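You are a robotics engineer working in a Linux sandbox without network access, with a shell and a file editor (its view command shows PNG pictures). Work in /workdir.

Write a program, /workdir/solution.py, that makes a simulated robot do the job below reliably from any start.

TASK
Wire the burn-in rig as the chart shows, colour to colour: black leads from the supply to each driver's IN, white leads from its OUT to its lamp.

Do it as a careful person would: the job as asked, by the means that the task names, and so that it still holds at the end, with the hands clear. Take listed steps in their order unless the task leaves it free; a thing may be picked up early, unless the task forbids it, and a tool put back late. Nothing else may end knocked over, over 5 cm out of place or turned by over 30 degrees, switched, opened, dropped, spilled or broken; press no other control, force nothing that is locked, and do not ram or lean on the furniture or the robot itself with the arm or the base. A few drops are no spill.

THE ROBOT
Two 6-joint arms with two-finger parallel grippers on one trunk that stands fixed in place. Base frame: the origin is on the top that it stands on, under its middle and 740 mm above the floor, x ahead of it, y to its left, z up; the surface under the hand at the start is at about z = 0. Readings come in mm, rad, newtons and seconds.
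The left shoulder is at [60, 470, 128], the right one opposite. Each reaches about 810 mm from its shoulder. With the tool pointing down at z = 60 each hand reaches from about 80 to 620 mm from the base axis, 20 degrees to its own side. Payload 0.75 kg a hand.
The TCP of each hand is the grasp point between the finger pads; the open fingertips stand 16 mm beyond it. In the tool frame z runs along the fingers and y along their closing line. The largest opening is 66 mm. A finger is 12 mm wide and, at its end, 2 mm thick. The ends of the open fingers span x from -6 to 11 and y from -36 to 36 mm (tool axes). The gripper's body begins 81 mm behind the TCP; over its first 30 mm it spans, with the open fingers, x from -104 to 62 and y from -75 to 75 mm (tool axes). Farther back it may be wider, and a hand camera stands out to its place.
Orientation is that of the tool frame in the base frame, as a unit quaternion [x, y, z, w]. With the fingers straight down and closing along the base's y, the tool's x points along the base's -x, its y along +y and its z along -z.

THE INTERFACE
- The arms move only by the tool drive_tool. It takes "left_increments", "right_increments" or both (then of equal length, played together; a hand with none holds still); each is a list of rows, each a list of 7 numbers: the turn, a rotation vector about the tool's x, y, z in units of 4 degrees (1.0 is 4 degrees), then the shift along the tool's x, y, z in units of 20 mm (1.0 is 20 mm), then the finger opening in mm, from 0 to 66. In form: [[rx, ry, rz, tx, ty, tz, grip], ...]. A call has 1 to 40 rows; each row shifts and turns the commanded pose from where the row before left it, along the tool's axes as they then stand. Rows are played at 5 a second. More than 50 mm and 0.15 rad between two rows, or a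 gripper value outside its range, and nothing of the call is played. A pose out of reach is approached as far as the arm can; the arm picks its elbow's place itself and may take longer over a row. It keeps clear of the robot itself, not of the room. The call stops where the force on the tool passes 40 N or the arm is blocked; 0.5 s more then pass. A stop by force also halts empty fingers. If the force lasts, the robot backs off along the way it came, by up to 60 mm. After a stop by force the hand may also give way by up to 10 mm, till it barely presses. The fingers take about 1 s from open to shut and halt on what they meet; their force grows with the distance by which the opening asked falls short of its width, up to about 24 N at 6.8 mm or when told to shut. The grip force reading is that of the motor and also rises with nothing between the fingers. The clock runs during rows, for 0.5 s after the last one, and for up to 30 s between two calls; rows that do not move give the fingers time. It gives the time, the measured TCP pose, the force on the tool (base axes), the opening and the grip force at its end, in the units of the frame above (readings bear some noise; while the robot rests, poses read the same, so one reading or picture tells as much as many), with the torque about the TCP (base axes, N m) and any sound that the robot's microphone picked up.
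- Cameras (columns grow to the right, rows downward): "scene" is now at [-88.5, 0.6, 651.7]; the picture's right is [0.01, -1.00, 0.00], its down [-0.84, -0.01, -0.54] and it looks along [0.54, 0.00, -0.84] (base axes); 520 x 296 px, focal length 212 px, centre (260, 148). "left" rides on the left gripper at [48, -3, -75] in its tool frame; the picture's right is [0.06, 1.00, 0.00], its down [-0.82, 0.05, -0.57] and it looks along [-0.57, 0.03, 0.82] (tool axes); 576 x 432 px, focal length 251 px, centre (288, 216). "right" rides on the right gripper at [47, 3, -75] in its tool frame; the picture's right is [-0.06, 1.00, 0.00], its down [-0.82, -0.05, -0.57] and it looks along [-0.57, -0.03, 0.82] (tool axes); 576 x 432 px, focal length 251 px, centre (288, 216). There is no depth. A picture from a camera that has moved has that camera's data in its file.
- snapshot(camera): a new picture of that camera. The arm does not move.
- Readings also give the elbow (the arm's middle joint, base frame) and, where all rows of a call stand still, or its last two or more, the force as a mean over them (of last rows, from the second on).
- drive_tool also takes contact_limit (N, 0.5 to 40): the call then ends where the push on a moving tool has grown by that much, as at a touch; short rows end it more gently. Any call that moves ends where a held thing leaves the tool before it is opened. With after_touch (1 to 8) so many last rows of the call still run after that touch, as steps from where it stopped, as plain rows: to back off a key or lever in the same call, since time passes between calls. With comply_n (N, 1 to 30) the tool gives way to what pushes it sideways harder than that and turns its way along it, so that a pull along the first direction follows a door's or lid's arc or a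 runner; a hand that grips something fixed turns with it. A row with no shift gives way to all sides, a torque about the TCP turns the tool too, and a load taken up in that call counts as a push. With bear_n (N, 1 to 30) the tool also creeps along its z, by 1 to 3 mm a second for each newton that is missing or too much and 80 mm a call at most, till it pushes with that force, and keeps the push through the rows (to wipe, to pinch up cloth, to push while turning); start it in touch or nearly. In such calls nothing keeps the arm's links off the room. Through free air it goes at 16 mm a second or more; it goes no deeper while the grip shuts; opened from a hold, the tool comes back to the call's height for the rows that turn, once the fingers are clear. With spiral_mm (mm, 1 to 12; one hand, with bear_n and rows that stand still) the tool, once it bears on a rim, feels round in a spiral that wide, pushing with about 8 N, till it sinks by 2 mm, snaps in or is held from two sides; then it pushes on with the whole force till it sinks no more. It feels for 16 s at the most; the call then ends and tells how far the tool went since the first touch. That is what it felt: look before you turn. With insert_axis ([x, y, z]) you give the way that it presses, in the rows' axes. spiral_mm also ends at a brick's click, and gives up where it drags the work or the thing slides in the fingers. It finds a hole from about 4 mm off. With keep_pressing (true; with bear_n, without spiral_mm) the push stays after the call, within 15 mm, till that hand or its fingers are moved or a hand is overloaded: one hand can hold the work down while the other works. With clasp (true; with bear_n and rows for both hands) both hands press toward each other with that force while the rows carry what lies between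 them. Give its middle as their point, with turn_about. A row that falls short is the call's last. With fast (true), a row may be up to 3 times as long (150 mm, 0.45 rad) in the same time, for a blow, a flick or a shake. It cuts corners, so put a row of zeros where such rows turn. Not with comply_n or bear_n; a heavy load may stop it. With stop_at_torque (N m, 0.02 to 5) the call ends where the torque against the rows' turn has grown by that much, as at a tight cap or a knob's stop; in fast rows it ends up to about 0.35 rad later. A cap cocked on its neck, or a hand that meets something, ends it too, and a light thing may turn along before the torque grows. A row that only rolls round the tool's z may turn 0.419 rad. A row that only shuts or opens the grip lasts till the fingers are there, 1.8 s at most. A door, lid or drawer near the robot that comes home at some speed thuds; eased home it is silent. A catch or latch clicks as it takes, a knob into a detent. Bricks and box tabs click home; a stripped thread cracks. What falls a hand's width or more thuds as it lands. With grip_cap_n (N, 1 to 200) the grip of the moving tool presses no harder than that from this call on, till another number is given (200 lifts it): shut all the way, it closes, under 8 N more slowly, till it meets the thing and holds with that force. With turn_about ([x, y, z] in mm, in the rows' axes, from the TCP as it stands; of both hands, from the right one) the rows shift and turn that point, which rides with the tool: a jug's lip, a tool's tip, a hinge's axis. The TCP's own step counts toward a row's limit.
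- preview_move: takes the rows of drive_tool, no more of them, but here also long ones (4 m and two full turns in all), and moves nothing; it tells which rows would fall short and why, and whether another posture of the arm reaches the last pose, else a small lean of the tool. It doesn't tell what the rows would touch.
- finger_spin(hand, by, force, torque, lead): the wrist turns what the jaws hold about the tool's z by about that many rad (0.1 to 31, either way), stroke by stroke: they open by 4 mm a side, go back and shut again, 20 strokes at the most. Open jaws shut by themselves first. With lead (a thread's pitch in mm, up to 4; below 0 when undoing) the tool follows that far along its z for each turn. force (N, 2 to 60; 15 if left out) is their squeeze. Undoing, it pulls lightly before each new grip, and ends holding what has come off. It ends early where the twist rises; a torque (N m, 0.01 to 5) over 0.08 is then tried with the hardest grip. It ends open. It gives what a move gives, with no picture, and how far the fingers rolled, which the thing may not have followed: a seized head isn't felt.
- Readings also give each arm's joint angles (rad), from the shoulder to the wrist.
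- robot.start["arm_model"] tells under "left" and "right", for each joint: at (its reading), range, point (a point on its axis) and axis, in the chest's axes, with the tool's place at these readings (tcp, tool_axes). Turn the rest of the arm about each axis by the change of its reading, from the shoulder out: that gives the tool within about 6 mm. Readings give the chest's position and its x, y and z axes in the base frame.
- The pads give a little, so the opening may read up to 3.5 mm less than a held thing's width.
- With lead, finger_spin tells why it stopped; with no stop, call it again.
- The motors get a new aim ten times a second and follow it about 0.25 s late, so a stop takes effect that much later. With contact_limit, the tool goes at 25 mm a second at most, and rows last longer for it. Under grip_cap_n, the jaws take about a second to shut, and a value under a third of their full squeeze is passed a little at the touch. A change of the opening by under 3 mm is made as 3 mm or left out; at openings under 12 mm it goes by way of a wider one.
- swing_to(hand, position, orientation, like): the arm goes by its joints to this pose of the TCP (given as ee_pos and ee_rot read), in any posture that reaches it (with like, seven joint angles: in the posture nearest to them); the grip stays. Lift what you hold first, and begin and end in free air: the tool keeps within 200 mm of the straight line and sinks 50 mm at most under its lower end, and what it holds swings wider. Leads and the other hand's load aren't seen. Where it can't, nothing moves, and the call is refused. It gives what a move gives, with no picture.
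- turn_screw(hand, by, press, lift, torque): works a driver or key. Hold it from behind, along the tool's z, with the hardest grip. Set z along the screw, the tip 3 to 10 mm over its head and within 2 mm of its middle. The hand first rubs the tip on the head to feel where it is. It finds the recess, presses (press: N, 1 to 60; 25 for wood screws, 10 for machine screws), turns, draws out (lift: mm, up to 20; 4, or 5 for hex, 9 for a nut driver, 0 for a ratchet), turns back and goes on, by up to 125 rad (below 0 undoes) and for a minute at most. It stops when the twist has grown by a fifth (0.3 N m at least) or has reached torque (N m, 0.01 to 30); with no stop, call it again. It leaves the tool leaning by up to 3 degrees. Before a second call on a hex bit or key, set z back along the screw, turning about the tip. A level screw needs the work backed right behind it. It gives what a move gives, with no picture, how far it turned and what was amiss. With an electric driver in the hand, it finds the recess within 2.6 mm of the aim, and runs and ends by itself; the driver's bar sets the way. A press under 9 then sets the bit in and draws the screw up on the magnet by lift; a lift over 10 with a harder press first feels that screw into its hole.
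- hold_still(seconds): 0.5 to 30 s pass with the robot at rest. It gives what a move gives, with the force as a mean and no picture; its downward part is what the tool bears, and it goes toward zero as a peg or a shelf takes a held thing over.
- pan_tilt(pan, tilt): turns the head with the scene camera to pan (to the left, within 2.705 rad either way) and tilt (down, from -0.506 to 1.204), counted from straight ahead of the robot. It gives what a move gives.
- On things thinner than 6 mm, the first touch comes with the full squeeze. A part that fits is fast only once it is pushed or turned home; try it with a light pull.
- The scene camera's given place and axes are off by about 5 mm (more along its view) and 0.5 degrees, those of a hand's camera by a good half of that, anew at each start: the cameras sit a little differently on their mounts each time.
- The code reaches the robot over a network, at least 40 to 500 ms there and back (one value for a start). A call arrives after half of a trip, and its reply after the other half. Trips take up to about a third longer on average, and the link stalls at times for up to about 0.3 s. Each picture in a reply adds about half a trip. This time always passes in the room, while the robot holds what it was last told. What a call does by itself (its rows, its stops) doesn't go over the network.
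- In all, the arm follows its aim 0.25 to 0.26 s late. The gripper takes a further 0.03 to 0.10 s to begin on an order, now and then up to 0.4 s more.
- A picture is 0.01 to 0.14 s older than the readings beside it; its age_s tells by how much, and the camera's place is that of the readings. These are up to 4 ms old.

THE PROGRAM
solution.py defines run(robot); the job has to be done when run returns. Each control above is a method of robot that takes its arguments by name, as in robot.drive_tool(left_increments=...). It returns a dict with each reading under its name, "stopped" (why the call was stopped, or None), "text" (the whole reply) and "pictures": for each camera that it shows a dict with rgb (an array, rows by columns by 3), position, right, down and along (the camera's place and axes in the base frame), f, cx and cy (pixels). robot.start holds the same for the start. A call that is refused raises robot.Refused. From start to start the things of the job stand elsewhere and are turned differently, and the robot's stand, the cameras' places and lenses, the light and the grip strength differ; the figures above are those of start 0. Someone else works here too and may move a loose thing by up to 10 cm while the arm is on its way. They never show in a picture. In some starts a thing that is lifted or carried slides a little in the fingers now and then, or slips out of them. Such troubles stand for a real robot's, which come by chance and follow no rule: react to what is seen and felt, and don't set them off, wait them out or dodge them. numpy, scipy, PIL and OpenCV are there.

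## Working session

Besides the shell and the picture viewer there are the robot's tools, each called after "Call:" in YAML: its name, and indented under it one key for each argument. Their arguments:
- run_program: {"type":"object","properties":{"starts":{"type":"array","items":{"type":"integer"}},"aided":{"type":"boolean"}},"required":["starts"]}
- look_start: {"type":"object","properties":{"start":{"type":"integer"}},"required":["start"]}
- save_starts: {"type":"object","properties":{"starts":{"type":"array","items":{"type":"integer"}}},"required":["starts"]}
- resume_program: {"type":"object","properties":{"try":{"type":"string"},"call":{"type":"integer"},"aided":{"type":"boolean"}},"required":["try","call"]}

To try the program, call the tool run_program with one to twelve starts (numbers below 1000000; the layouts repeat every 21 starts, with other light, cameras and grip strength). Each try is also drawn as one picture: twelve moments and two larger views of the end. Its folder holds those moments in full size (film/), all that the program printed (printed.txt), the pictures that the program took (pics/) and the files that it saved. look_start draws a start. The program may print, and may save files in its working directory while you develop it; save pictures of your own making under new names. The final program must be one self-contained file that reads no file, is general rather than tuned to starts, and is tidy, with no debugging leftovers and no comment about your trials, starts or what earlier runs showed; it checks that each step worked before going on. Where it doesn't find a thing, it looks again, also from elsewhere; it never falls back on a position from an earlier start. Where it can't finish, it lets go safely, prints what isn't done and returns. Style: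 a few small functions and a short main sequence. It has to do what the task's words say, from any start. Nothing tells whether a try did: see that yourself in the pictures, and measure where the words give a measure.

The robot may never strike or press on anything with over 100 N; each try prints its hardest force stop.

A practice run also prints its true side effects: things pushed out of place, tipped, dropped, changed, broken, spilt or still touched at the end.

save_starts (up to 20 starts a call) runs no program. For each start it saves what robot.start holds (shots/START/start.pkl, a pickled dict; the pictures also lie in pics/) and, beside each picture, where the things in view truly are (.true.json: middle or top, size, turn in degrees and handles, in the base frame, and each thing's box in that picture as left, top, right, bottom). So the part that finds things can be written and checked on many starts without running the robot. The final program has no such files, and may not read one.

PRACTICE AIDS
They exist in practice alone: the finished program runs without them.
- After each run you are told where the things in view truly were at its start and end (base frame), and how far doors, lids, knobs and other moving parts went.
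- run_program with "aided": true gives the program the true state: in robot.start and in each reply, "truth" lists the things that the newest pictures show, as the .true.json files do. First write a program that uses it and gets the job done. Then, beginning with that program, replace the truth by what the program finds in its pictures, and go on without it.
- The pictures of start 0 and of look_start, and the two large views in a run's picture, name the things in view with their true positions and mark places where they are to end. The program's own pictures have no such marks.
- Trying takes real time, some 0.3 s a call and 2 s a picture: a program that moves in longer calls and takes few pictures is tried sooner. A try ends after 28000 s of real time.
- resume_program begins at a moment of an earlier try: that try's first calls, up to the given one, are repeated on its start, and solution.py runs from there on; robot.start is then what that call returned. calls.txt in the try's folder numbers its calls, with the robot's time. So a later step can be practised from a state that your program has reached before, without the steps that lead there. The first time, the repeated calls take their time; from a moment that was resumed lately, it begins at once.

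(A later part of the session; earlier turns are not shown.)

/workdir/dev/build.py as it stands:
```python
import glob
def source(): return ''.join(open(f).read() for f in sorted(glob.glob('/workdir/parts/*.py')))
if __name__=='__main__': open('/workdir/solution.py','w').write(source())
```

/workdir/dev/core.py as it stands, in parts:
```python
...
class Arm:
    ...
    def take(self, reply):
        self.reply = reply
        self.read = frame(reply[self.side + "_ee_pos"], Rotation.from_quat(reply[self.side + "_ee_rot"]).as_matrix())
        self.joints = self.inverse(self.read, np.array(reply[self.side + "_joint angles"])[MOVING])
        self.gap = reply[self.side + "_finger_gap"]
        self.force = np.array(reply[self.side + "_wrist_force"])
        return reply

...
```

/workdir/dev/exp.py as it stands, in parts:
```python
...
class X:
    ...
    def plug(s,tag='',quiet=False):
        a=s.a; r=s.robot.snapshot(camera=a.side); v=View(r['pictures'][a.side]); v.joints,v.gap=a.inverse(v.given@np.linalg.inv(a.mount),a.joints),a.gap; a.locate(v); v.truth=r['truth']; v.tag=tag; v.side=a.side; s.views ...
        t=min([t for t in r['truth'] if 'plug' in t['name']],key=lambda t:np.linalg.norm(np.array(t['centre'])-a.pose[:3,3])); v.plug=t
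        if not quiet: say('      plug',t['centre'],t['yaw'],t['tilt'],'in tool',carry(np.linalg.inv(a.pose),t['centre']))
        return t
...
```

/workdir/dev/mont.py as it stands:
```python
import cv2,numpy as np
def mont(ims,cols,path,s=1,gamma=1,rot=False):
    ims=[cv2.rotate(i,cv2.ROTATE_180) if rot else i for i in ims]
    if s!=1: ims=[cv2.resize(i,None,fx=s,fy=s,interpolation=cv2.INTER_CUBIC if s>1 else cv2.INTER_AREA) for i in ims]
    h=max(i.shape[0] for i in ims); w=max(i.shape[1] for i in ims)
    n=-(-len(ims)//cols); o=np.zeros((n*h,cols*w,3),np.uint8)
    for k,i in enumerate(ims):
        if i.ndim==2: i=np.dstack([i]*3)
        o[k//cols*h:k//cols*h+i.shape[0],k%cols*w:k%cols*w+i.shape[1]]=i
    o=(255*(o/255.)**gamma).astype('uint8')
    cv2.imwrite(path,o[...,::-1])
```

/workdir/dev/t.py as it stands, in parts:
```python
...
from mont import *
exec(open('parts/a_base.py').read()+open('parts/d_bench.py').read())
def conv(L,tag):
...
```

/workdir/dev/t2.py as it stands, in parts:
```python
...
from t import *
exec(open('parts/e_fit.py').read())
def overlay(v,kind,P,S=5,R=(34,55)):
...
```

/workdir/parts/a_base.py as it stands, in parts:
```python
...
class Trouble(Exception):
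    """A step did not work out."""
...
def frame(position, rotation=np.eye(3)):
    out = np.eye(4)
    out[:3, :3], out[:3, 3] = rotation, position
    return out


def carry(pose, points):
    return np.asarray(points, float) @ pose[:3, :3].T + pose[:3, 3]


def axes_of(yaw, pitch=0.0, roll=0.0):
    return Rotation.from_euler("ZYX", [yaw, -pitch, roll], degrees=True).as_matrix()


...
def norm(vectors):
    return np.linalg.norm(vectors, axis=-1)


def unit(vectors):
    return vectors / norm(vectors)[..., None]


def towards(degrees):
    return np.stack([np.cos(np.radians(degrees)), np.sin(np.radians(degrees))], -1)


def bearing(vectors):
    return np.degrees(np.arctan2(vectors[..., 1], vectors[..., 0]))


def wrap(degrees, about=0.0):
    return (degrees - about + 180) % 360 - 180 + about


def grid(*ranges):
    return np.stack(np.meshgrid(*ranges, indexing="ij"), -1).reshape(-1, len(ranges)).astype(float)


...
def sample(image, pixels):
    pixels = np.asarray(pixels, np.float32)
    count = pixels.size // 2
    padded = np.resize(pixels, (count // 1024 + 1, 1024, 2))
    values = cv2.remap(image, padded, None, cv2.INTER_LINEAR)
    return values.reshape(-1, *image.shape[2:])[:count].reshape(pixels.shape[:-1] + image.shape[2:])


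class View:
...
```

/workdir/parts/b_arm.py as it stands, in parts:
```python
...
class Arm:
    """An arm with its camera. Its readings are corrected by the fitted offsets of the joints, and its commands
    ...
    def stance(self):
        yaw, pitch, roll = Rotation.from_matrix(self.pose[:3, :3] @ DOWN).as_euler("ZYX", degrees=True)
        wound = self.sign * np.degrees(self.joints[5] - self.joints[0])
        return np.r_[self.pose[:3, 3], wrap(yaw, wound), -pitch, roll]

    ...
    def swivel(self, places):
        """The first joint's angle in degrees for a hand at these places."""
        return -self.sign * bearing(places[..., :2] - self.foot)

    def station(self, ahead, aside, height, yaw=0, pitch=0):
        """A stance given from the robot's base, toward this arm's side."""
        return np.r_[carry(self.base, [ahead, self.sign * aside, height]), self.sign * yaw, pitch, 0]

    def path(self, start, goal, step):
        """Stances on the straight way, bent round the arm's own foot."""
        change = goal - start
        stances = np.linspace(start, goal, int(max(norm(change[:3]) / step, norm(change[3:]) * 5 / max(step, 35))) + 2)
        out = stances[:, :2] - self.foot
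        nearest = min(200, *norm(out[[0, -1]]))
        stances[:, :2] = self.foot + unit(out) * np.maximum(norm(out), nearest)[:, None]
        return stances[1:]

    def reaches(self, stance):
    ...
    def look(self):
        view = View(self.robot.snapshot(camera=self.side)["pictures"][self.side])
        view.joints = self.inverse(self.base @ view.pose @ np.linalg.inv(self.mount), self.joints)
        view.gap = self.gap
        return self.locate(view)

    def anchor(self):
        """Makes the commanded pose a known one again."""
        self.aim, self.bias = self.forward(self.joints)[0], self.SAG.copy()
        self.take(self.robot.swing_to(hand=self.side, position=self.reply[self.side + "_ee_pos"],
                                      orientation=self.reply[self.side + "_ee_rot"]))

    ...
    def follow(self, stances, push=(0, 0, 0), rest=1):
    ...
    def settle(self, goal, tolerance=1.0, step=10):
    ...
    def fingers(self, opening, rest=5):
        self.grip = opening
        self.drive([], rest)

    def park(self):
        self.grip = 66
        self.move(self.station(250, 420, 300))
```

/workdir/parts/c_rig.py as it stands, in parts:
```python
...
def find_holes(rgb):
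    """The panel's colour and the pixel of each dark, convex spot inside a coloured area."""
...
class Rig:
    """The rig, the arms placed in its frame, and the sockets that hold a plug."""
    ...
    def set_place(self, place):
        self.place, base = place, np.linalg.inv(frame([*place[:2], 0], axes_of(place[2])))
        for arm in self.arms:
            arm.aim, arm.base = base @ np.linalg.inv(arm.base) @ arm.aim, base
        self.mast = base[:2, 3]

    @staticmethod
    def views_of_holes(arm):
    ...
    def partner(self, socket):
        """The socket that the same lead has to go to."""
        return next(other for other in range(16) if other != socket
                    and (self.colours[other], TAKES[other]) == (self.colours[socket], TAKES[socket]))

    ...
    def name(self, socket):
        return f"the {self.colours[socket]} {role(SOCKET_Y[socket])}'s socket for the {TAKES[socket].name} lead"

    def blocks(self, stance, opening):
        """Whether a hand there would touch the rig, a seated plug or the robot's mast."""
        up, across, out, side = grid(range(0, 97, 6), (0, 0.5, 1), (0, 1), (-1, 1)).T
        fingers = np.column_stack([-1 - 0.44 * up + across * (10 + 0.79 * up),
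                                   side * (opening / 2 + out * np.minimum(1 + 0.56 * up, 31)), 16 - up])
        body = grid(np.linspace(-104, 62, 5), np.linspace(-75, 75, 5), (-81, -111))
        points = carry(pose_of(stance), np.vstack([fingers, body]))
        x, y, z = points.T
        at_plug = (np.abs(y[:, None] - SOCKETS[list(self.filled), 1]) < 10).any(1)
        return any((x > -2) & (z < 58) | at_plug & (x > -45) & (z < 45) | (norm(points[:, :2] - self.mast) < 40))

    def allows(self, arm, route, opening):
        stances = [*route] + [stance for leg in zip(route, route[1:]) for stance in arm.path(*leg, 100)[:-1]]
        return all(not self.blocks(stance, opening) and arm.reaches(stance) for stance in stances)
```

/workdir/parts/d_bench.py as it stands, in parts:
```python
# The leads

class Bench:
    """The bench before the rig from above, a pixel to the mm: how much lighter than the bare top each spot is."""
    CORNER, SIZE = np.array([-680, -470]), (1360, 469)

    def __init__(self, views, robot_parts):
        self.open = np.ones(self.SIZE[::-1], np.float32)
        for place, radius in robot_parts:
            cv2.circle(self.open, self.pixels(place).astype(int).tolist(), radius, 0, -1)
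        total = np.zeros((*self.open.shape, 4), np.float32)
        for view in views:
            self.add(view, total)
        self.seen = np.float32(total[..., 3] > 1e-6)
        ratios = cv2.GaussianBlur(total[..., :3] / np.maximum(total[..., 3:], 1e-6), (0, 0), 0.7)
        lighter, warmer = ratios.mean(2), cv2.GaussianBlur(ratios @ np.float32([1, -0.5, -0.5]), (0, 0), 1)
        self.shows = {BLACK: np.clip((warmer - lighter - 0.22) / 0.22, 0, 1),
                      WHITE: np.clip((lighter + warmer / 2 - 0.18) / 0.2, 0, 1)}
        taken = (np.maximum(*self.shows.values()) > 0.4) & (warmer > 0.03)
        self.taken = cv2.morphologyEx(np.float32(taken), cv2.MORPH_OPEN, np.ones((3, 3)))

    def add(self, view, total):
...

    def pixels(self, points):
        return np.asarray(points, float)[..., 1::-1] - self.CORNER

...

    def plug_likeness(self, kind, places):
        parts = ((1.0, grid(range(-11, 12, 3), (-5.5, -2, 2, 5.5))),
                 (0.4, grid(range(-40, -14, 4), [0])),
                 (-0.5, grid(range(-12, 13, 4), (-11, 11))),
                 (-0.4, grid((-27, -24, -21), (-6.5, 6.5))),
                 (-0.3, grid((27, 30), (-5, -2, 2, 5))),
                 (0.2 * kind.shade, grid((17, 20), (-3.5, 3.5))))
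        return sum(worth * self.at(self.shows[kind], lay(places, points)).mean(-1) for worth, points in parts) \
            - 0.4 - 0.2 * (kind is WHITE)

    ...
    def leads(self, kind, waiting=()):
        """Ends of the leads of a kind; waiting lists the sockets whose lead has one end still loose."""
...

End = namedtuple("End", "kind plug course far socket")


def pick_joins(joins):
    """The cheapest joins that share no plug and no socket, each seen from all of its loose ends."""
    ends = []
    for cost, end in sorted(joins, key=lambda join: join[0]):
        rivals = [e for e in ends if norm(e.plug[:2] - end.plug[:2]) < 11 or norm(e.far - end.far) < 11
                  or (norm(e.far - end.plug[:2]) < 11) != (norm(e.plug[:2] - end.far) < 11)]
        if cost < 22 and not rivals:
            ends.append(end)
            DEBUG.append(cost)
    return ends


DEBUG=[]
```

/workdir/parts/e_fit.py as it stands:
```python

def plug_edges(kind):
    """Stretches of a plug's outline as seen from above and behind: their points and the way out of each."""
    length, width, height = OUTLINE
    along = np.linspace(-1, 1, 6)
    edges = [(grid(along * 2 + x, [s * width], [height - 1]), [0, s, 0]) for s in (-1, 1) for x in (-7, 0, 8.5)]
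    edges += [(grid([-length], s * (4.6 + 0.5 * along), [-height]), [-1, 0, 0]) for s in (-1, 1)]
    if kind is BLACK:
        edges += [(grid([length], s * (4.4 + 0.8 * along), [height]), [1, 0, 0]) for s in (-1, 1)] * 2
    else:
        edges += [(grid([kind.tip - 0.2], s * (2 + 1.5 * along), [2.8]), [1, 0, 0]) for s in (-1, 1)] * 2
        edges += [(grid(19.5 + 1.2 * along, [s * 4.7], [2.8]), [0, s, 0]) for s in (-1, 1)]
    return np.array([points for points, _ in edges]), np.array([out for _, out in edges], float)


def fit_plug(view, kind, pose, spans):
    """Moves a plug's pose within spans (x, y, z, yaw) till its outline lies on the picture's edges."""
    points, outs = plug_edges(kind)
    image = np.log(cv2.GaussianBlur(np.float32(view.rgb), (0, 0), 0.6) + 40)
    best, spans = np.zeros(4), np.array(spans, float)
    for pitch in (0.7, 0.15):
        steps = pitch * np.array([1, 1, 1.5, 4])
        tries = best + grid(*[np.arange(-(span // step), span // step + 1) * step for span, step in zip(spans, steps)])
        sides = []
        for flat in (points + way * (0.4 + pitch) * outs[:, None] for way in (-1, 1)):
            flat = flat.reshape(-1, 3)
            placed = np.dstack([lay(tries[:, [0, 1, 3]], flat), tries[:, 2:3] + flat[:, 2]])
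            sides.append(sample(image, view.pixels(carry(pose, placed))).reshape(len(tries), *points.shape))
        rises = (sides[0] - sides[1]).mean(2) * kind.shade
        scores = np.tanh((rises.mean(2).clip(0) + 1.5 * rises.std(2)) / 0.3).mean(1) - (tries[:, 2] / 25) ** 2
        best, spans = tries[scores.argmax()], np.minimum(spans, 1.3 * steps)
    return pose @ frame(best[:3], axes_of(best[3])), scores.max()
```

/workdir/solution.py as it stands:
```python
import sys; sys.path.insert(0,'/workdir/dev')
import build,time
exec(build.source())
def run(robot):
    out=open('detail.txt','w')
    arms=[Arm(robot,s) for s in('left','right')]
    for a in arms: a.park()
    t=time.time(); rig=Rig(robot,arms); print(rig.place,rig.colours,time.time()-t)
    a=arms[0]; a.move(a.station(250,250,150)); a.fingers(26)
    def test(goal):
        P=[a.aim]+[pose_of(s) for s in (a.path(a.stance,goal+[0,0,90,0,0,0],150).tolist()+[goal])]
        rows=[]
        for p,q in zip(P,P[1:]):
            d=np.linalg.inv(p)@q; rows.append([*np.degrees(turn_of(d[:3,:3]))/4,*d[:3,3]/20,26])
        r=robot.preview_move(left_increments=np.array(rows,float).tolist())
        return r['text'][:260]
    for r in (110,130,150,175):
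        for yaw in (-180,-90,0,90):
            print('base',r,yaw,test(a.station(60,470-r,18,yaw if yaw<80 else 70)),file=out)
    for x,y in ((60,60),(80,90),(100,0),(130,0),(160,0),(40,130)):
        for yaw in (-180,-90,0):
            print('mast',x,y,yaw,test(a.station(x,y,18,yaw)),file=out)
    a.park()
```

```bash
cd /workdir; python3 - <<'EOF'
s=open('parts/c_rig.py').read()
s=s.replace('''        """Whether a hand there would touch the rig, a seated plug or the robot's mast."""''','''        """Whether a hand there would touch the rig, a seated plug or the robot itself."""''')
s=s.replace('''        body = grid(np.linspace(-104, 62, 5), np.linspace(-75, 75, 5), (-81, -111))
''','''        body = np.vstack([grid((-104, -60, 68), (-20, 20), [-90]), grid((-30, 0, 30), (-75, 75), [-81])])
''')
s=s.replace('''        return any((x > -2) & (z < 58) | at_plug & (x > -45) & (z < 45) | (norm(points[:, :2] - self.mast) < 40))
''','''        at_robot = np.any([norm(points[:, :2] - place) < radius for place, radius in self.robot_parts], 0)
        return any((x > -2) & (z < 58) | at_plug & (x > -45) & (z < 45) | at_robot)
''')
s=s.replace('''        self.mast = base[:2, 3]
''','''        self.mast = base[:2, 3]
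        self.robot_parts = [(self.mast, 40)] + [(arm.foot, 90) for arm in self.arms]
''')
open('parts/c_rig.py','w').write(s)
s=open('parts/d_bench.py').read()
s=s.replace('''# The leads
''','''

# The leads

End = namedtuple("End", "kind plug course far socket")

''',1).replace('''End = namedtuple("End", "kind plug course far socket")


def pick''','''def pick''').replace("            DEBUG.append(cost)\n","").replace("\n\nDEBUG=[]\n","")
s=s.replace("tolist(), radius, 0, -1)","tolist(), radius + 26, 0, -1)")
s=s.replace('''    def plug_likeness(''','''    def crowding(self, spots, grip, margin):
        """How much lies where the fingers come down and close, at each spot (x, y, yaw)."""
        aside = np.linspace(grip.width / 2 + margin, grip.opening / 2 + 4, 4)
        return self.at(self.taken, lay(spots, grid(range(-13, grip.nose, 2), np.r_[aside, -aside]))).mean(-1)

    def room(self, end):
        """An image of the distance to the nearest thing other than this end of a lead."""
        free = np.uint8((self.taken == 0) & (self.seen > 0))
        cv2.polylines(free, [np.int32(self.pixels(end.course))], False, 1, 9)
        cv2.polylines(free, [np.int32(self.pixels(lay(end.plug, [[-18, 0], [14, 0]])))], False, 1, 24)
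        return cv2.distanceTransform(free, cv2.DIST_L2, 3)

    def plug_likeness(''',1)
open('parts/d_bench.py','w').write(s)
s=open('parts/e_fit.py').read()
a=s.index('def plug_edges'); b=s.index('def fit_plug')
s=s[:a]+'''def plug_edges(kind, lens):
    """Stretches of a plug's outline as seen from a lens above it: their points and the way out of each."""
    length, width, height = OUTLINE
    along = np.linspace(-1, 1, 6)
    edges = []
    for side in (-1, 1):
        edges += [(grid(x + 2 * along, [side * width], [height - 1]), (0, side, 0)) for x in (-7, 0, 8.5)]
        edges += [(grid([-length], side * (4.6 + 0.5 * along), [height]), (-1, 0, 0))]
        if kind is BLACK:
            edges += [(grid([length], side * (4.4 + 0.8 * along), [height]), (1, 0, 0))] * 2
        else:
            edges += [(grid([length - 0.4], side * (5.6 + 0.3 * along), [height]), (1, 0, 0)),
                      (grid([kind.tip - 0.2], side * (2 + 1.5 * along), [2.8]), (1, 0, 0)),
                      (grid(19.5 + 1.2 * along, [side * 4.7], [2.8]), (0, side, 0))]
    points, outs = (np.array(part, float) for part in zip(*edges))
    points[((lens - points[:, 0]) * outs).sum(1) > 0, :, 2] *= -1
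    return points, outs


'''+s[b:].replace("plug_edges(kind)","plug_edges(kind, carry(np.linalg.inv(pose), view.pose[:3, 3]))")
open('parts/e_fit.py','w').write(s)
s=open('parts/b_arm.py').read()
s=s.replace('''    def path(self''','''    def above(self, spot):
        """A stance from which to look at a spot (x, y, yaw) closely."""
        out = spot[:2] - self.foot
        return np.r_[self.foot + unit(out) * np.clip(norm(out), 190, 555), 100, spot[2], 0, 0]

    def path(self''')
open('parts/b_arm.py','w').write(s)
EOF
cat > parts/f_plan.py <<'EOF'


# What to do next

Grip = namedtuple("Grip", "width opening height nose")
BY_PLUG, BY_CABLE = Grip(14, 24, 1.7, 20), Grip(4, 14, -0.7, 6)
Job = namedtuple("Job", "arm kind grip spot route socket")
LEANS = (0, 12, -12, 24, -24)
CARRY_HEIGHT = 70


def grasp_at(spot, grip, lean):
    """The stance that has the fingertips astride a spot (x, y, yaw), the lower one at the grip's height."""
    tips = np.r_[spot[:2], grip.height + (grip.width / 2 + 1) * abs(np.sin(np.radians(lean)))]
    return np.r_[tips + axes_of(spot[2], 0, lean) @ [-2, 0, 16], spot[2], 0, lean]


def lifted(stance, height=CARRY_HEIGHT):
    return np.r_[stance[:2], height, stance[3:]]


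def unwound(plugs, first, second):
    """The yaw from which a lead's free plug turns to the second socket without putting a loop into the cable."""
    if first is None:
        return wrap(plugs[..., 2])
    chord = wrap(bearing(plugs[..., :2] - SOCKETS[first, :2] + [35, 0]), 180)
    return wrap(plugs[..., 2], chord) - 360 * (SOCKET_Y[second] < SOCKET_Y[first])


def awkwardness(rig, plugs, first, second):
    """How badly plugs (x, y, heading) would lie for the arm that is to take them to the second socket."""
    arm = rig.arms[SOCKET_Y[second] < 0]
    reach, from_mast = norm(plugs[..., :2] - arm.foot), plugs[..., :2] - rig.mast
    wrist = arm.swivel(plugs) + arm.sign * unwound(plugs, first, second)
    excess = [(plugs[..., 0] + 55) / 20, (reach - 545) / 20, (190 - reach) / 20, (140 - norm(from_mast)) / 20,
              (abs(from_mast[..., 1]) - 500) / 8, (40 - from_mast[..., 0]) / 15, (abs(wrist) - 150) / 20]
    return np.sqrt(np.clip(excess, 0, None)).sum(0)


def first_cost(rig, end, socket):
    """What it costs to begin a lead with this plug and socket, by where the other plug would trail to."""
    back, length = SOCKETS[socket, :2] - [35, 0], end.kind.cable + RELIEF
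    chord = end.far - back
    far = back + unit(chord) * np.clip(norm(chord), 0.8 * length, 0.97 * length)
    trailed = np.r_[far, 180 + 1.45 * wrap(bearing(chord) - 180)]
    return awkwardness(rig, trailed, socket, rig.partner(socket)) + norm(far - end.far) / 150 \
        + norm(back - end.plug[:2]) / 400 - (end.plug[0] + end.far[0]) / 300


def openings(rig, bench, kind):
    """Each loose end of a kind with the best socket for it, and the cost; begun leads come first."""
    empty = rig.empty(kind)
    ends = bench.leads(kind, [rig.partner(socket) for socket in empty if rig.partner(socket) in rig.filled])
    middles = np.array([end.plug[1] + end.far[1] for end in ends if end.socket is None])
    for end in ends:
        if end.socket is not None:
            yield -20, end, rig.partner(end.socket)
            continue
        fresh, costs = [socket for socket in empty if rig.partner(socket) in empty], []
        for side in (-1, 1):
            own = [socket for socket in fresh if SOCKET_Y[socket] * side > 0]
            if sum((middles - end.plug[1] - end.far[1]) * side > 1) < len(own):
                costs += [(first_cost(rig, end, socket), socket) for socket in own]
        if costs:
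            yield min(costs)[0] + 10 * (kind is WHITE), end, min(costs)[1]


def carries(rig, bench, end, socket, jitter):
    """A way to take this plug straight to the socket, if there is one."""
    spot, y = np.r_[end.plug[:2], unwound(end.plug, end.socket, socket)], SOCKET_Y[socket]
    if bench.crowding(spot, BY_PLUG, 6) > 0.12:
        return
    arms = sorted(rig.arms, key=lambda arm: -arm.sign * y)
    for lean, arm, roll in product(LEANS, arms, (0, 15, 25) if end.kind is BLACK else [0]):
        grasp, front = grasp_at(spot, BY_PLUG, lean), np.array([-75, y, CARRY_HEIGHT, 0, 0, -arm.sign * roll])
        slackened = lifted(grasp) + (front - lifted(grasp)) * [0.3, 0.3, 0, 0, 0, 1]
        route = [grasp, lifted(grasp), slackened, front]
        if arm.reaches(np.r_[-5, y, 47, front[3:]]) and rig.allows(arm, route, BY_PLUG.opening):
            yield Job(arm, end.kind, BY_PLUG, spot, route, socket)
            return


def shifts(rig, bench, end, socket, jitter):
    """Ways to pinch this end of a lead and lay it down where its plug can be picked up well."""
    room, holds = bench.room(end), []
    for steps, spot in [(0, end.plug), *list(enumerate(end.course))[1:14]]:
        grip = BY_CABLE if steps else BY_PLUG
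        cost = 20 * bench.crowding(spot, grip, 4) + abs(steps - 2) / 5
        for lean, arm, turn in product(LEANS + (32, -32), rig.arms, (0, 180)):
            yaw = arm.sign * (wrap(arm.swivel(spot) + arm.sign * (spot[2] + turn)) - arm.swivel(spot))
            strain = abs(lean) / (8 if steps else 30) + abs(arm.swivel(spot) + arm.sign * yaw) / 300
            holds.append((cost + strain + norm(spot[:2] - arm.foot) / 600 + jitter(), arm, grip, np.r_[spot[:2], yaw], lean))
    offered = []
    for _, arm, grip, spot, lean in sorted(holds, key=lambda hold: hold[0]):
        grasp = grasp_at(spot, grip, lean)
        if len(offered) < 3 and all(norm(spot[:2] - other) > 15 for other in offered) \
                and rig.allows(arm, [grasp, lifted(grasp)], grip.opening):
            for move in best_moves(rig, room, end, socket, spot, jitter):
                goal = lifted(grasp_at(spot + move, grip, 0), grip.height + 19)
                route = [grasp, lifted(grasp), lifted(goal), goal]
                if rig.allows(arm, route[1:], grip.opening):
                    offered.append(spot[:2])
                    yield Job(arm, end.kind, grip, spot, route, None)
                    break


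def best_moves(rig, room, end, socket, spot, jitter):
    """Shifts and turns (x, y, yaw) of a pinched spot that would leave the plug lying well, the best first."""
    moves = grid(range(-160, 161, 20), range(-160, 161, 20), range(-90, 91, 15))
    moves = moves[norm(moves[:, :2]) > 35]
    plugs = np.column_stack([lay(moves + [*spot[:2], 0], [end.plug[:2] - spot[:2]])[:, 0], end.plug[2] + moves[:, 2]])
    chord, length = plugs[:, :2] - end.far, end.kind.cable + RELIEF * (1 + (end.socket is None))
    free = sample(room, Bench.pixels(lay(plugs, [[-8, 0], [12, 0]]))).min(1)
    overrun = np.clip(norm(chord) / length - (1 if end.socket is None else 0.92), 0, None)
    costs = 2 * awkwardness(rig, plugs, end.socket, socket) + np.clip(32 - free, 0, None) / 6 \
        + np.clip(plugs[:, 0] + 75, 0, None) / 20 + norm(moves[:, :2]) / 120 + abs(moves[:, 2]) / 150 \
        + abs(wrap(plugs[:, 2] - bearing(chord))) / 60 + overrun * (2 if end.socket is None else 200) \
        + np.clip(0.9 - norm(chord) / length, 0, None) * 4
    return moves[np.argsort(costs + jitter(len(costs)))[:40]]


def jobs(rig, bench, setbacks):
    """Things to do, the best first. Setbacks bring variety, and make it likelier that a plug is taken as it lies."""
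    def jitter(count=None):
        return np.random.default_rng().uniform(0, 0.3 * setbacks, count)

    options = [(cost + extra + jitter(), planner, end, socket)
               for kind in (BLACK, WHITE) if rig.empty(kind) for cost, end, socket in openings(rig, bench, kind)
               for planner, extra in ((carries, 0), (shifts, 1.5 + setbacks))]
    for _, planner, end, socket in sorted(options, key=lambda option: option[0]):
        yield from planner(rig, bench, end, socket, jitter)
EOF
sed -i 's/    def pixels(self, points):\n        return np.asarray(points, float)\[..., 1::-1\]/XX/' parts/d_bench.py
python3 - <<'EOF'
s=open('/workdir/parts/d_bench.py').read()
s=s.replace('''    def pixels(self, points):
        return np.asarray(points, float)[..., 1::-1] - self.CORNER''','''    @classmethod
    def pixels(cls, points):
        return np.asarray(points, float)[..., 1::-1] - cls.CORNER''')
open('/workdir/parts/d_bench.py','w').write(s)
EOF
cat > parts/g_act.py <<'EOF'


# Doing it

HELD = np.array([-2, 0, 11.5])


def sweep(rig):
    views = []
    for arm in rig.arms:
        for aside in range(30, 541, 85):
            arm.move(arm.station(225, aside, 180, -90, -10 if aside > 100 else -3), step=44, rest=3)
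            views.append(arm.look())
        arm.park()
    return Bench(views, rig.robot_parts)


def look_closely(rig, job):
    """The job's spot as it is now, or None where other things lie in the fingers' way."""
    job.arm.move(job.arm.above(job.spot), rest=3)
    view = job.arm.look()
    near = Bench([view], rig.robot_parts)
    if job.grip is BY_PLUG:
        plugs = [plug for _, plug in near.plugs(job.kind) if norm((plug - job.spot)[:2]) < 12
                 and (abs(wrap(plug[2] - job.spot[2])) < 30 or job.socket is None)]
        if not plugs:
            raise Trouble("a plug is no longer where it was")
        pose = fit_plug(view, job.kind, frame([*plugs[0][:2], 6], axes_of(plugs[0][2])), (5, 4, 0, 9))[0]
        spot = np.r_[pose[:2, 3], job.spot[2] + wrap(2 * (bearing(pose[:2, 0]) - job.spot[2])) / 2]
    else:
        spots = np.column_stack([lay(job.spot, grid([0], np.arange(-5, 5.1, 0.5))), [job.spot[2]] * 21])
        shows = near.at(near.shows[job.kind], lay(spots, grid(range(-10, 11, 2), (-1, 1)))).mean(1)
        if shows.max() < 0.4:
            raise Trouble("a cable is no longer where it was")
        spot = spots[shows > shows.max() - 0.05].mean(0)
    return spot if near.crowding(spot, job.grip, 3.5) < 0.03 else None


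def take_hold(arm, grasp, grip):
    arm.grip = grip.opening
    arm.move(lifted(grasp, 90))
    arm.settle(lifted(grasp, grasp[2] + 16), step=15)
    arm.settle(grasp, tolerance=1 if grip is BY_PLUG else 3, step=4)
    arm.fingers(0, rest=6)


def check_hold(arm, grip):
    if not grip.width - 3.5 < arm.gap < grip.width + 0.3:
        raise Trouble(f"the {arm.side} hand holds {arm.gap:.1f} mm and not {grip.width}")


def let_go(arm, grip):
    arm.fingers(grip.opening)
    arm.move(lifted(arm.stance, 100) - [4, 0, 0, 0, 0, 0], step=20)


def find_hole(rig, view, socket):
    """Where this view shows the socket's hole on the rig's face, or None."""
    lens = view.pose[:3, 3]
    rays = [view.rays(pixel) for colour, pixel in find_holes(view.rgb) if colour == rig.colours[socket]]
    places = [lens - ray * lens[0] / ray[0] for ray in rays]
    return next((place for place in places if norm(place - SOCKETS[socket]) < 3), None)


class Insertion:
    """The tip of a held plug before a socket."""

    def __init__(self, arm, kind, socket, roll):
        self.arm, self.kind, self.hole, self.roll, self.held = arm, kind, SOCKETS[socket], roll, HELD

    @property
    def depth(self):
        return carry(self.arm.pose, self.held - [self.kind.tip, 0, 0])[0]

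    def at(self, depth, aside=0.0, up=0.0):
        tip = axes_of(0, 0, self.roll) @ DOWN @ (self.held - [self.kind.tip, 0, 0])
        return np.r_[self.hole + [depth, aside, up] - tip, 0, 0, self.roll]

    def find_plug(self, view):
        """Finds the plug between the fingers; it may have slid along them."""
        guess = view.tool @ frame(self.held, DOWN)
        level, free = (carry(np.linalg.inv(view.tool), fit_plug(view, self.kind, guess, spans)[0][:3, 3])
                       for spans in ((7, 2.5, 0, 0), (9, 2.5, 7, 0)))
        self.held = free if abs(free[2] - level[2]) > 3 else level

    def feel(self):
        """Touches the face and rubs in growing circles till the tip drops into the hole."""
        self.arm.settle(self.at(-2), tolerance=0.6, step=2)
        self.arm.move(self.at(1), push=(2, 0, 0))
        for radius in (1, 2, 3):
            if self.depth < 2:
                circle = [self.at(1.5, *radius * towards(angle)) for angle in range(0, 361, 30)]
                self.arm.follow(circle + [self.at(1.5)], push=(4, 0, 0))

    def press(self):
        """Pushes harder and harder, as long as the tip is on its way in. Tells whether it went home."""
        for force in (4, 8, 10, 12, 14, 16, 18):
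            self.arm.move(self.at(self.depth + 2), push=(force, 0, 0), rest=2)
            if "snap" in str(self.arm.reply.get("heard")):
                return True
            if force >= 8 and self.depth < 3:
                break
        return False

    def learn_from_miss(self, view):
        """The tip rests on the face, which tells how far along its line of sight it is."""
        lens, tip = view.pose[:3, 3], carry(view.tool, self.held - [self.kind.tip, 0, 0])
        self.held = self.held + ((lens - tip) * tip[0] / (tip - lens)[0]) @ view.tool[:3, :3]


def seat(rig, job):
    arm = job.arm
    insertion = Insertion(arm, job.kind, job.socket, job.route[-1][5])
    for _ in range(3):
        arm.settle(insertion.at(-16))
        check_hold(arm, BY_PLUG)
        view = arm.look()
        insertion.find_plug(view)
        hole = find_hole(rig, view, job.socket)
        insertion.hole = insertion.hole if hole is None else hole
        insertion.feel()
        home = insertion.press()
        if not home and insertion.depth < 3:
            insertion.learn_from_miss(arm.look())
        arm.move(arm.stance)
        if home:
            return rig.filled.add(job.socket)
    raise Trouble(f"the plug does not go into {rig.name(job.socket)}")


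def do(rig, job, spot):
    arm, grasp = job.arm, grasp_at(spot, job.grip, job.route[0][5])
    take_hold(arm, grasp, job.grip)
    check_hold(arm, job.grip)
    try:
        arm.move(lifted(grasp), *job.route[2:], step=20)
        check_hold(arm, job.grip)
        if job.socket is not None:
            seat(rig, job)
    except Trouble:
        if arm.gap > 1.5:
            back = np.r_[min(arm.stance[0], -45), arm.stance[1:]]
            arm.move(back, lifted(back), lifted(grasp), grasp + [0, 0, 3, 0, 0, 0], step=20)
        raise
    let_go(arm, job.grip)


def advance(rig, setbacks):
    """Seats one more plug, or else moves a lead so that it can be done."""
    for job in jobs(rig, sweep(rig), setbacks):
        spot = look_closely(rig, job)
        if spot is not None:
            return do(rig, job, spot)
        job.arm.park()
    raise Trouble("no lead can be taken hold of")


def stand_clear(arms):
    for arm in arms:
        if norm(arm.stance - arm.station(250, 420, 300)) > 30:
            if arm.stance[2] < 85:
                let_go(arm, BY_PLUG)
            arm.park()
            arm.anchor()


def run(robot):
    arms = [Arm(robot, side) for side in ("left", "right")]
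    stand_clear(arms)
    rig = Rig(robot, arms)
    setbacks = 0
    while len(rig.filled) < 16 and setbacks < 6:
        before = len(rig.filled)
        try:
            advance(rig, setbacks)
        except Trouble as trouble:
            print(trouble)
        stand_clear(arms)
        setbacks = 0 if len(rig.filled) > before else setbacks + 1
    print("Done" if len(rig.filled) == 16 else "Not done", len(rig.filled))
EOF
cat > dev/offline.py <<'EOF'
import sys,pickle,time,types; sys.path.insert(0,'/workdir/dev')
import build,core
from mont import *
exec(build.source())
np.set_printoptions(precision=1,suppress=True,linewidth=200)
def draw(b,ends=(),job=None):
    im=np.dstack([110+140*b.shows[WHITE]-110*b.shows[BLACK]]*3)*(0.6+0.4*b.seen[...,None]); im=im.astype('uint8').copy()
    P=[[-13,-7],[13,-7],[22,0],[13,7],[-13,7]]
    for e in ends:
        cv2.polylines(im,[b.pixels(e.course).astype('int32')],False,(255,0,0) if e.socket is None else (255,255,0))
        cv2.polylines(im,[b.pixels(lay(e.plug,P)).astype('int32')],True,(0,255,0))
    if job: cv2.polylines(im,[b.pixels(np.array(job.route)[:,:2]).astype('int32')],False,(0,255,255) if job.socket is not None else (255,0,255),2); cv2.circle(im,b.pixels(job.spot).astype(int).tolist(),10,(0,255,255),1)
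    return im[::-1,::-1]
def fake(start,place,colours):
    R=types.SimpleNamespace(start=start,swing_to=lambda **k:start)
    rig=Rig.__new__(Rig); rig.arms=[Arm(R,s) for s in('left','right')]; rig.filled=set(); rig.colours=colours; rig.set_place(place); return rig
def conv(L,tag):
    W=np.linalg.inv(L['rig'].pose); out=[]
    for v in L['views']:
        if v.tag.startswith(tag):
            n=View.__new__(View); n.__dict__.update(v.__dict__); n.pose=W@v.pose; n.tool=W@v.tool; out.append(n)
    return out,W
def js(j): return (j.arm.side[0],j.kind.name,'plug' if j.grip is BY_PLUG else 'cable',j.spot,'lean',j.route[0][5],'->',SOCKET_Y[j.socket] if j.socket is not None else 'shift',j.route[-1])
if __name__=='__main__':
  ims=[]
  for r in sys.argv[1:]:
    L=pickle.load(open(f'runs/{r}/log.pkl','rb')); V,W=conv(L,'sweep'); p=L['rig'].place
    rig=fake(L['start'],[p[0],p[1],np.degrees(p[2])],L['rig'].colours); b=Bench(V,rig.robot_parts); print(r)
    t=time.time()
    for k,j in enumerate(jobs(rig,b,0)):
        print('  ',*js(j),'%.1f'%(time.time()-t))
        if k==0: ims.append(draw(b,(),j))
        if k==4: break
  mont(ims,2,'dev/m0.png',0.6)
EOF
python3 dev/offline.py 014_start0 015_start3 015_start4 015_start9 015_start12 015_start16
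```

```text
014_start0
   l black plug [-36.6  40.9  68.9] lean -12.0 -> -21 [-75 -21  70   0   0   0] 2.4
   l black plug [-137.9   11.2 -100.2] lean 0.0 -> 63 [-75  63  70   0   0   0] 2.4
   l black plug [-72.5 318.4  74.4] lean 0.0 -> 207 [-75 207  70   0   0   0] 2.5
   l black plug [-50.8 105.1 -87.5] lean 0.0 -> 63 [-75  63  70   0   0   0] 2.5
   r black plug [-24.8 -23.6  85.1] lean -24.0 -> -63 [-75 -63  70   0   0   0] 2.6
015_start3
   l black plug [-41.9 -22.5 -69.8] lean 12.0 -> 21 [-75  21  70   0   0   0] 2.5
   r black plug [-102.6  -41.6   86. ] lean 0.0 -> -63 [-75 -63  70   0   0   0] 2.6
   r black plug [-60.7 -90.   90.2] lean 0.0 -> -63 [-75 -63  70   0   0   0] 2.6
   l black plug [-138.   277.3  106.4] lean 0.0 -> 207 [-75 207  70   0   0   0] 2.6
   l black plug [-29.  417.8  82. ] lean -24.0 -> 207 [-75 207  70   0   0   0] 2.9
015_start4
   l black plug [-43.1 -29.4 -73.4] lean 12.0 -> 21 [-75  21  70   0   0   0] 2.4
   r black plug [ -28.2 -120.5   78. ] lean -24.0 -> -63 [-75 -63  70   0   0   0] 2.6
   r black plug [-144.3  -73.8   89.5] lean 0.0 -> -63 [-75 -63  70   0   0   0] 2.6
   r black plug [-142.  -387.   -88.6] lean 0.0 -> -207 [ -75 -207   70    0    0    0] 2.6
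   l black plug [-57.8 439.8  86. ] lean 0.0 -> 207 [-75 207  70   0   0   0] 2.6
015_start9
   l black plug [-64.9   9.6  66. ] lean 0.0 -> -21 [-75 -21  70   0   0   0] 2.4
   r black plug [ -30.4 -106.5   84. ] lean -24.0 -> -63 [-75 -63  70   0   0   0] 2.6
   l black plug [-121.    22.6  -80.1] lean 0.0 -> 63 [-75  63  70   0   0   0] 2.6
   r black cable [-80.7 -29.3  70. ] lean 0.0 -> shift [-139.8  -51.1   18.3  115.     0.     0. ] 2.6
   r black cable [-86.2 -48.4  78. ] lean 0.0 -> shift [-125.1  -70.1   18.3  123.     0.     0. ] 2.7
015_start12
   r black plug [ -62.3 -107.1   80. ] lean 0.0 -> -63 [-75 -63  70   0   0   0] 2.8
   l black plug [-145.4   11.2  103. ] lean 0.0 -> -21 [-75 -21  70   0   0   0] 3.0
   r black plug [ -43.6 -288.   -68.8] lean 12.0 -> -207 [ -75 -207   70    0    0    0] 3.0
   r black plug [-139.8 -407.9  -99.8] lean 0.0 -> -21 [-75 -21  70   0   0  15] 3.1
   r black cable [ -68.9 -148.6   84. ] lean 0.0 -> shift [ -89.1 -110.6   18.3   84.     0.     0. ] 3.1
015_start16
   r black plug [-32.   24.8  79.7] lean -12.0 -> -21 [-75 -21  70   0   0   0] 2.2
   l black plug [-77.4  66.1 -79.4] lean 0.0 -> 63 [-75  63  70   0   0   0] 2.4
   r black plug [ -83.  -400.5  -81.3] lean 0.0 -> -207 [ -75 -207   70    0    0    0] 2.4
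   r black cable [-42.5 -56.5  83.7] lean 0.0 -> shift [-62.2 -98.4  18.3  98.7   0.    0. ] 2.5
   r black plug [-32.   24.8  79.7] lean -12.0 -> shift [-71.9 -17.2  20.7  94.7   0.    0. ] 2.5
```

```bash
cd /workdir; cat > dev/wrap.py <<'EOF'
"""Runs the parts with logging."""
import sys,pickle,time,traceback,types
sys.path.insert(0,'/workdir/dev')
import numpy as np,cv2
def make(src):
    G={'__name__':'sol'}; exec(src,G)
    np.set_printoptions(precision=1,suppress=True,linewidth=220)
    OUT=open('detail.txt','w'); FINE=open('fine.txt','w'); LOG=dict(views=[],cycles=[]); S=types.SimpleNamespace(rig=None,ends=[],n=0,calls=0)
    def say(*a): print(*a,file=OUT,flush=True); print(*a,file=FINE,flush=True)
    def caller():
        f=sys._getframe(2)
        while f.f_code.co_name in('drive','follow','move','settle','fingers','w','look','<genexpr>','<listcomp>'): f=f.f_back
        return f.f_code.co_name
    def wrap(obj,name,after=None,before=None):
        get=(lambda:obj[name]) if isinstance(obj,dict) else (lambda:getattr(obj,name))
        try: f=get()
        except (KeyError,AttributeError): return
        def w(*a,**k):
            if before: before(*a,**k)
            try: r=f(*a,**k)
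            except G['Trouble'] as t:
                if not getattr(t,'told',0): t.told=1; say('  TROUBLE in',name,':',t)
                raise
            if after: after(r,*a,**k)
            return r
        obj.__setitem__(name,w) if isinstance(obj,dict) else setattr(obj,name,w)
    Arm=G['Arm']
    def looked(v,arm):
        v.tag=caller(); v.n=len(LOG['views']); v.cycle=S.n; v.side=arm.side; v.truth=S.truth; LOG['views'].append(v.__dict__)
    wrap(Arm,'look',looked)
    def took(r,arm,reply):
        if hasattr(arm,'mount'):
            t=caller()
            print('    ',reply['time'],t,arm.side[0],arm.stance,arm.gap,reply[arm.side+'_wrist_force'],reply.get('heard',''),reply['stopped'] or '',file=FINE,flush=True)
            if reply.get('heard') and 'snap' not in str(reply.get('heard')): say('  heard',reply['heard'],t)
    wrap(Arm,'take',took); wrap(Arm,'drive'); wrap(Arm,'move')
    def draw(b,ends,job):
        lay=G['lay']; im=np.dstack([110+140*b.shows[G['WHITE']]-110*b.shows[G['BLACK']]]*3)*(0.6+0.4*b.seen[...,None]); im=im.astype('uint8').copy()
        P=[[-13,-7],[13,-7],[22,0],[13,7],[-13,7]]
        for e in ends:
            cv2.polylines(im,[b.pixels(e.course).astype('int32')],False,(0,0,255) if e.socket is None else (0,255,255))
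            cv2.polylines(im,[b.pixels(lay(e.plug,P)).astype('int32')],True,(0,255,0))
        for s in S.rig.filled: cv2.circle(im,b.pixels(G['SOCKETS'][s]-[5,0,0]).astype(int).tolist(),5,(0,200,0),-1)
        if job:
            cv2.polylines(im,[b.pixels(np.array(job.route)[:,:2]).astype('int32')],False,(255,255,0) if job.socket is not None else (255,0,255),2); cv2.circle(im,b.pixels(job.spot).astype(int).tolist(),10,(255,255,0),1)
        im=im[::-1,::-1].copy(); cv2.putText(im,str(S.n),(10,40),0,1.3,(0,255,255),3); cv2.imwrite('bench%02d.png'%S.n,im)
    def begin(rig,*a): S.rig=rig; S.n+=1; S.ends=[]; LOG['cycles'].append(dict(n=S.n,filled=set(rig.filled))); say('== cycle',S.n,'filled',len(rig.filled),'t',rig.arms[0].reply['time'],'call',S.calls,'real %d'%(time.time()-S.t0))
    def swept(b,rig): S.bench=b; draw(b,[],None)
    wrap(G,'sweep',swept,begin)
    def leads(r,b,kind,*a): S.ends+=r; say('  leads',kind.name,len(r),[G['SOCKET_Y'][e.socket] for e in r if e.socket is not None]); draw(b,S.ends,None)
    wrap(G['Bench'],'leads',leads)
    def job(rig,j): say('  job',j.arm.side[0],j.kind.name,'plug' if j.grip is G['BY_PLUG'] else 'cable',j.spot,'lean',j.route[0][5],'->',G['SOCKET_Y'][j.socket] if j.socket is not None else 'shift',j.route[-1][[0,1,3,5]]); draw(S.bench,S.ends,j)
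    wrap(G,'look_closely',lambda r,rig,j:say('   close',None if r is None else r-j.spot),job)
    wrap(G,'take_hold',lambda r,arm,g,*a,**k:say('   held',arm.gap,'off',arm.stance-g))
    wrap(G,'check_hold'); wrap(G,'seat'); wrap(G,'advance'); wrap(G,'do')
    wrap(G,'find_hole',lambda r,rig,v,s:say('   hole',None if r is None else r-G['SOCKETS'][s]))
    wrap(G,'inspect',lambda r,rig,s,*a:say('   inspect',G['SOCKET_Y'][s],r))
    I=G['Insertion']
    wrap(I,'find_plug',lambda r,i,v:say('   in hand',i.held,'gap',i.arm.gap))
    wrap(I,'feel',lambda r,i:say('   felt %.1f'%i.depth))
    wrap(I,'press',lambda r,i:say('   press',r,'%.1f'%i.depth,i.arm.reply[i.arm.side+'_wrist_force']))
    wrap(I,'learn_from_miss',lambda r,i,v:say('   learnt',i.held))
    def run(robot):
        S.t0=time.time(); S.truth=None
        class R:
            start=robot.start; Refused=robot.Refused
            def __getattr__(s,n):
                def f(**k):
                    S.calls+=1; r=getattr(robot,n)(**k)
                    if n=='snapshot': S.truth=r.get('truth')
                    return r
                return f
        try: G['run'](R())
        finally:
            if S.rig: LOG.update(place=S.rig.place,colours=S.rig.colours,start=robot.start,par=[(a.offsets,a.mount_error) for a in S.rig.arms])
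            pickle.dump(LOG,open('log.pkl','wb')); say('end real %d'%(time.time()-S.t0))
    return run
EOF
cat > dev/mk.py <<'EOF'
import sys; sys.path.insert(0,'/workdir/dev')
import build
src=build.source(); compile(src,'s','exec')
open('/workdir/solution.py','w').write("import sys; sys.path.insert(0,'/workdir/dev')\nimport wrap\nSRC=%r\nrun=wrap.make(SRC)\n"%src)
print(src.count('\n'),'lines')
EOF
python3 dev/mk.py
```

```text
901 lines
```

Call:
run_program:
  starts: [3]
  aided: true

```text
start 3: the program ran to its end; ended at 1444 s after 1009 calls; force stops 4, the hardest at 49 N; side effects: none; picture: runs/017_start3/film.png
truly, at the start (base frame, mm): black lead middle [331.0, 177.0, 3.0]; round plug middle [282.0, 326.0, 6.0], turned 18.0 degrees; round plug middle [378.0, 28.0, 6.0], turned -162.0 degrees; black lead middle [371.0, -197.0, 3.0]; round plug middle [360.0, -41.0, 6.0], turned 4.0 degrees; round plug middle [379.0, -353.0, 6.0], turned -176.0 degrees; black lead middle [366.0, 314.0, 4.0]; round plug middle [390.0, 467.0, 6.0], turned -3.0 degrees; round plug middle [317.0, 167.0, 6.0], turned 162.0 degrees; black lead middle [314.0, -150.0, 3.0]; round plug middle [318.0, 6.0, 6.0], turned -2.0 degrees; round plug middle [308.0, -306.0, 6.0], turned 178.0 degrees; white lead middle [176.0, 256.0, 3.0]; flat plug middle [193.0, 441.0, 6.0], turned -6.0 degrees; flat plug middle [155.0, 71.0, 6.0], turned 174.0 degrees; white lead middle [196.0, -128.0, 3.0]
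truly, at the end (base frame, mm): black lead middle [340.0, 166.0, 17.0]; round plug middle [407.0, 257.0, 36.0], turned -89.0 degrees; round plug middle [407.0, 71.0, 36.0], turned -90.0 degrees; black lead middle [370.0, -197.0, 3.0]; round plug middle [360.0, -41.0, 6.0], turned 3.0 degrees; round plug middle [376.0, -353.0, 6.0], turned -177.0 degrees; black lead middle [357.0, 312.0, 5.0]; round plug middle [389.0, 465.0, 6.0], turned -11.0 degrees; round plug middle [300.0, 169.0, 7.0], turned 145.0 degrees; black lead middle [324.0, -48.0, 20.0]; round plug middle [407.0, -13.0, 36.0], turned -90.0 degrees; round plug middle [407.0, -67.0, 36.0], turned -90.0 degrees; white lead middle [176.0, 256.0, 3.0]; flat plug middle [193.0, 441.0, 6.0], turned -6.0 degrees; flat plug middle [155.0, 71.0, 6.0], turned 174.0 degrees; white lead middle [196.0, -128.0, 3.0]
the plug does not go into the yellow supply's socket for the black lead
the plug does not go into the yellow supply's socket for the black lead
the plug does not go into the yellow driver's socket for the black lead
the left arm stopped: stopped in row 1 (left hand): the force on the tool passed its limit at 49 N (the readings are from after the stop); the commanded pose is now the measured one
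the left hand holds 15.4 mm and not 14
the right arm stopped: stopped in row 1 (right hand): the force on the tool passed its limit at 48 N (the readings are from after the stop); the commanded pose is now the measured one
the left hand holds 15.4 mm and not 14
the left arm stopped: stopped in row 1 (left hand): the force on the tool passed its limit at 40 N (the readings are from after the stop); the commanded pose is now the measured one
the right arm stopped: stopped in row 1 (right hand): the force on the tool passed its limit at 40 N (the readings are from after the stop); the commanded pose is now the measured one
Not done 4
```

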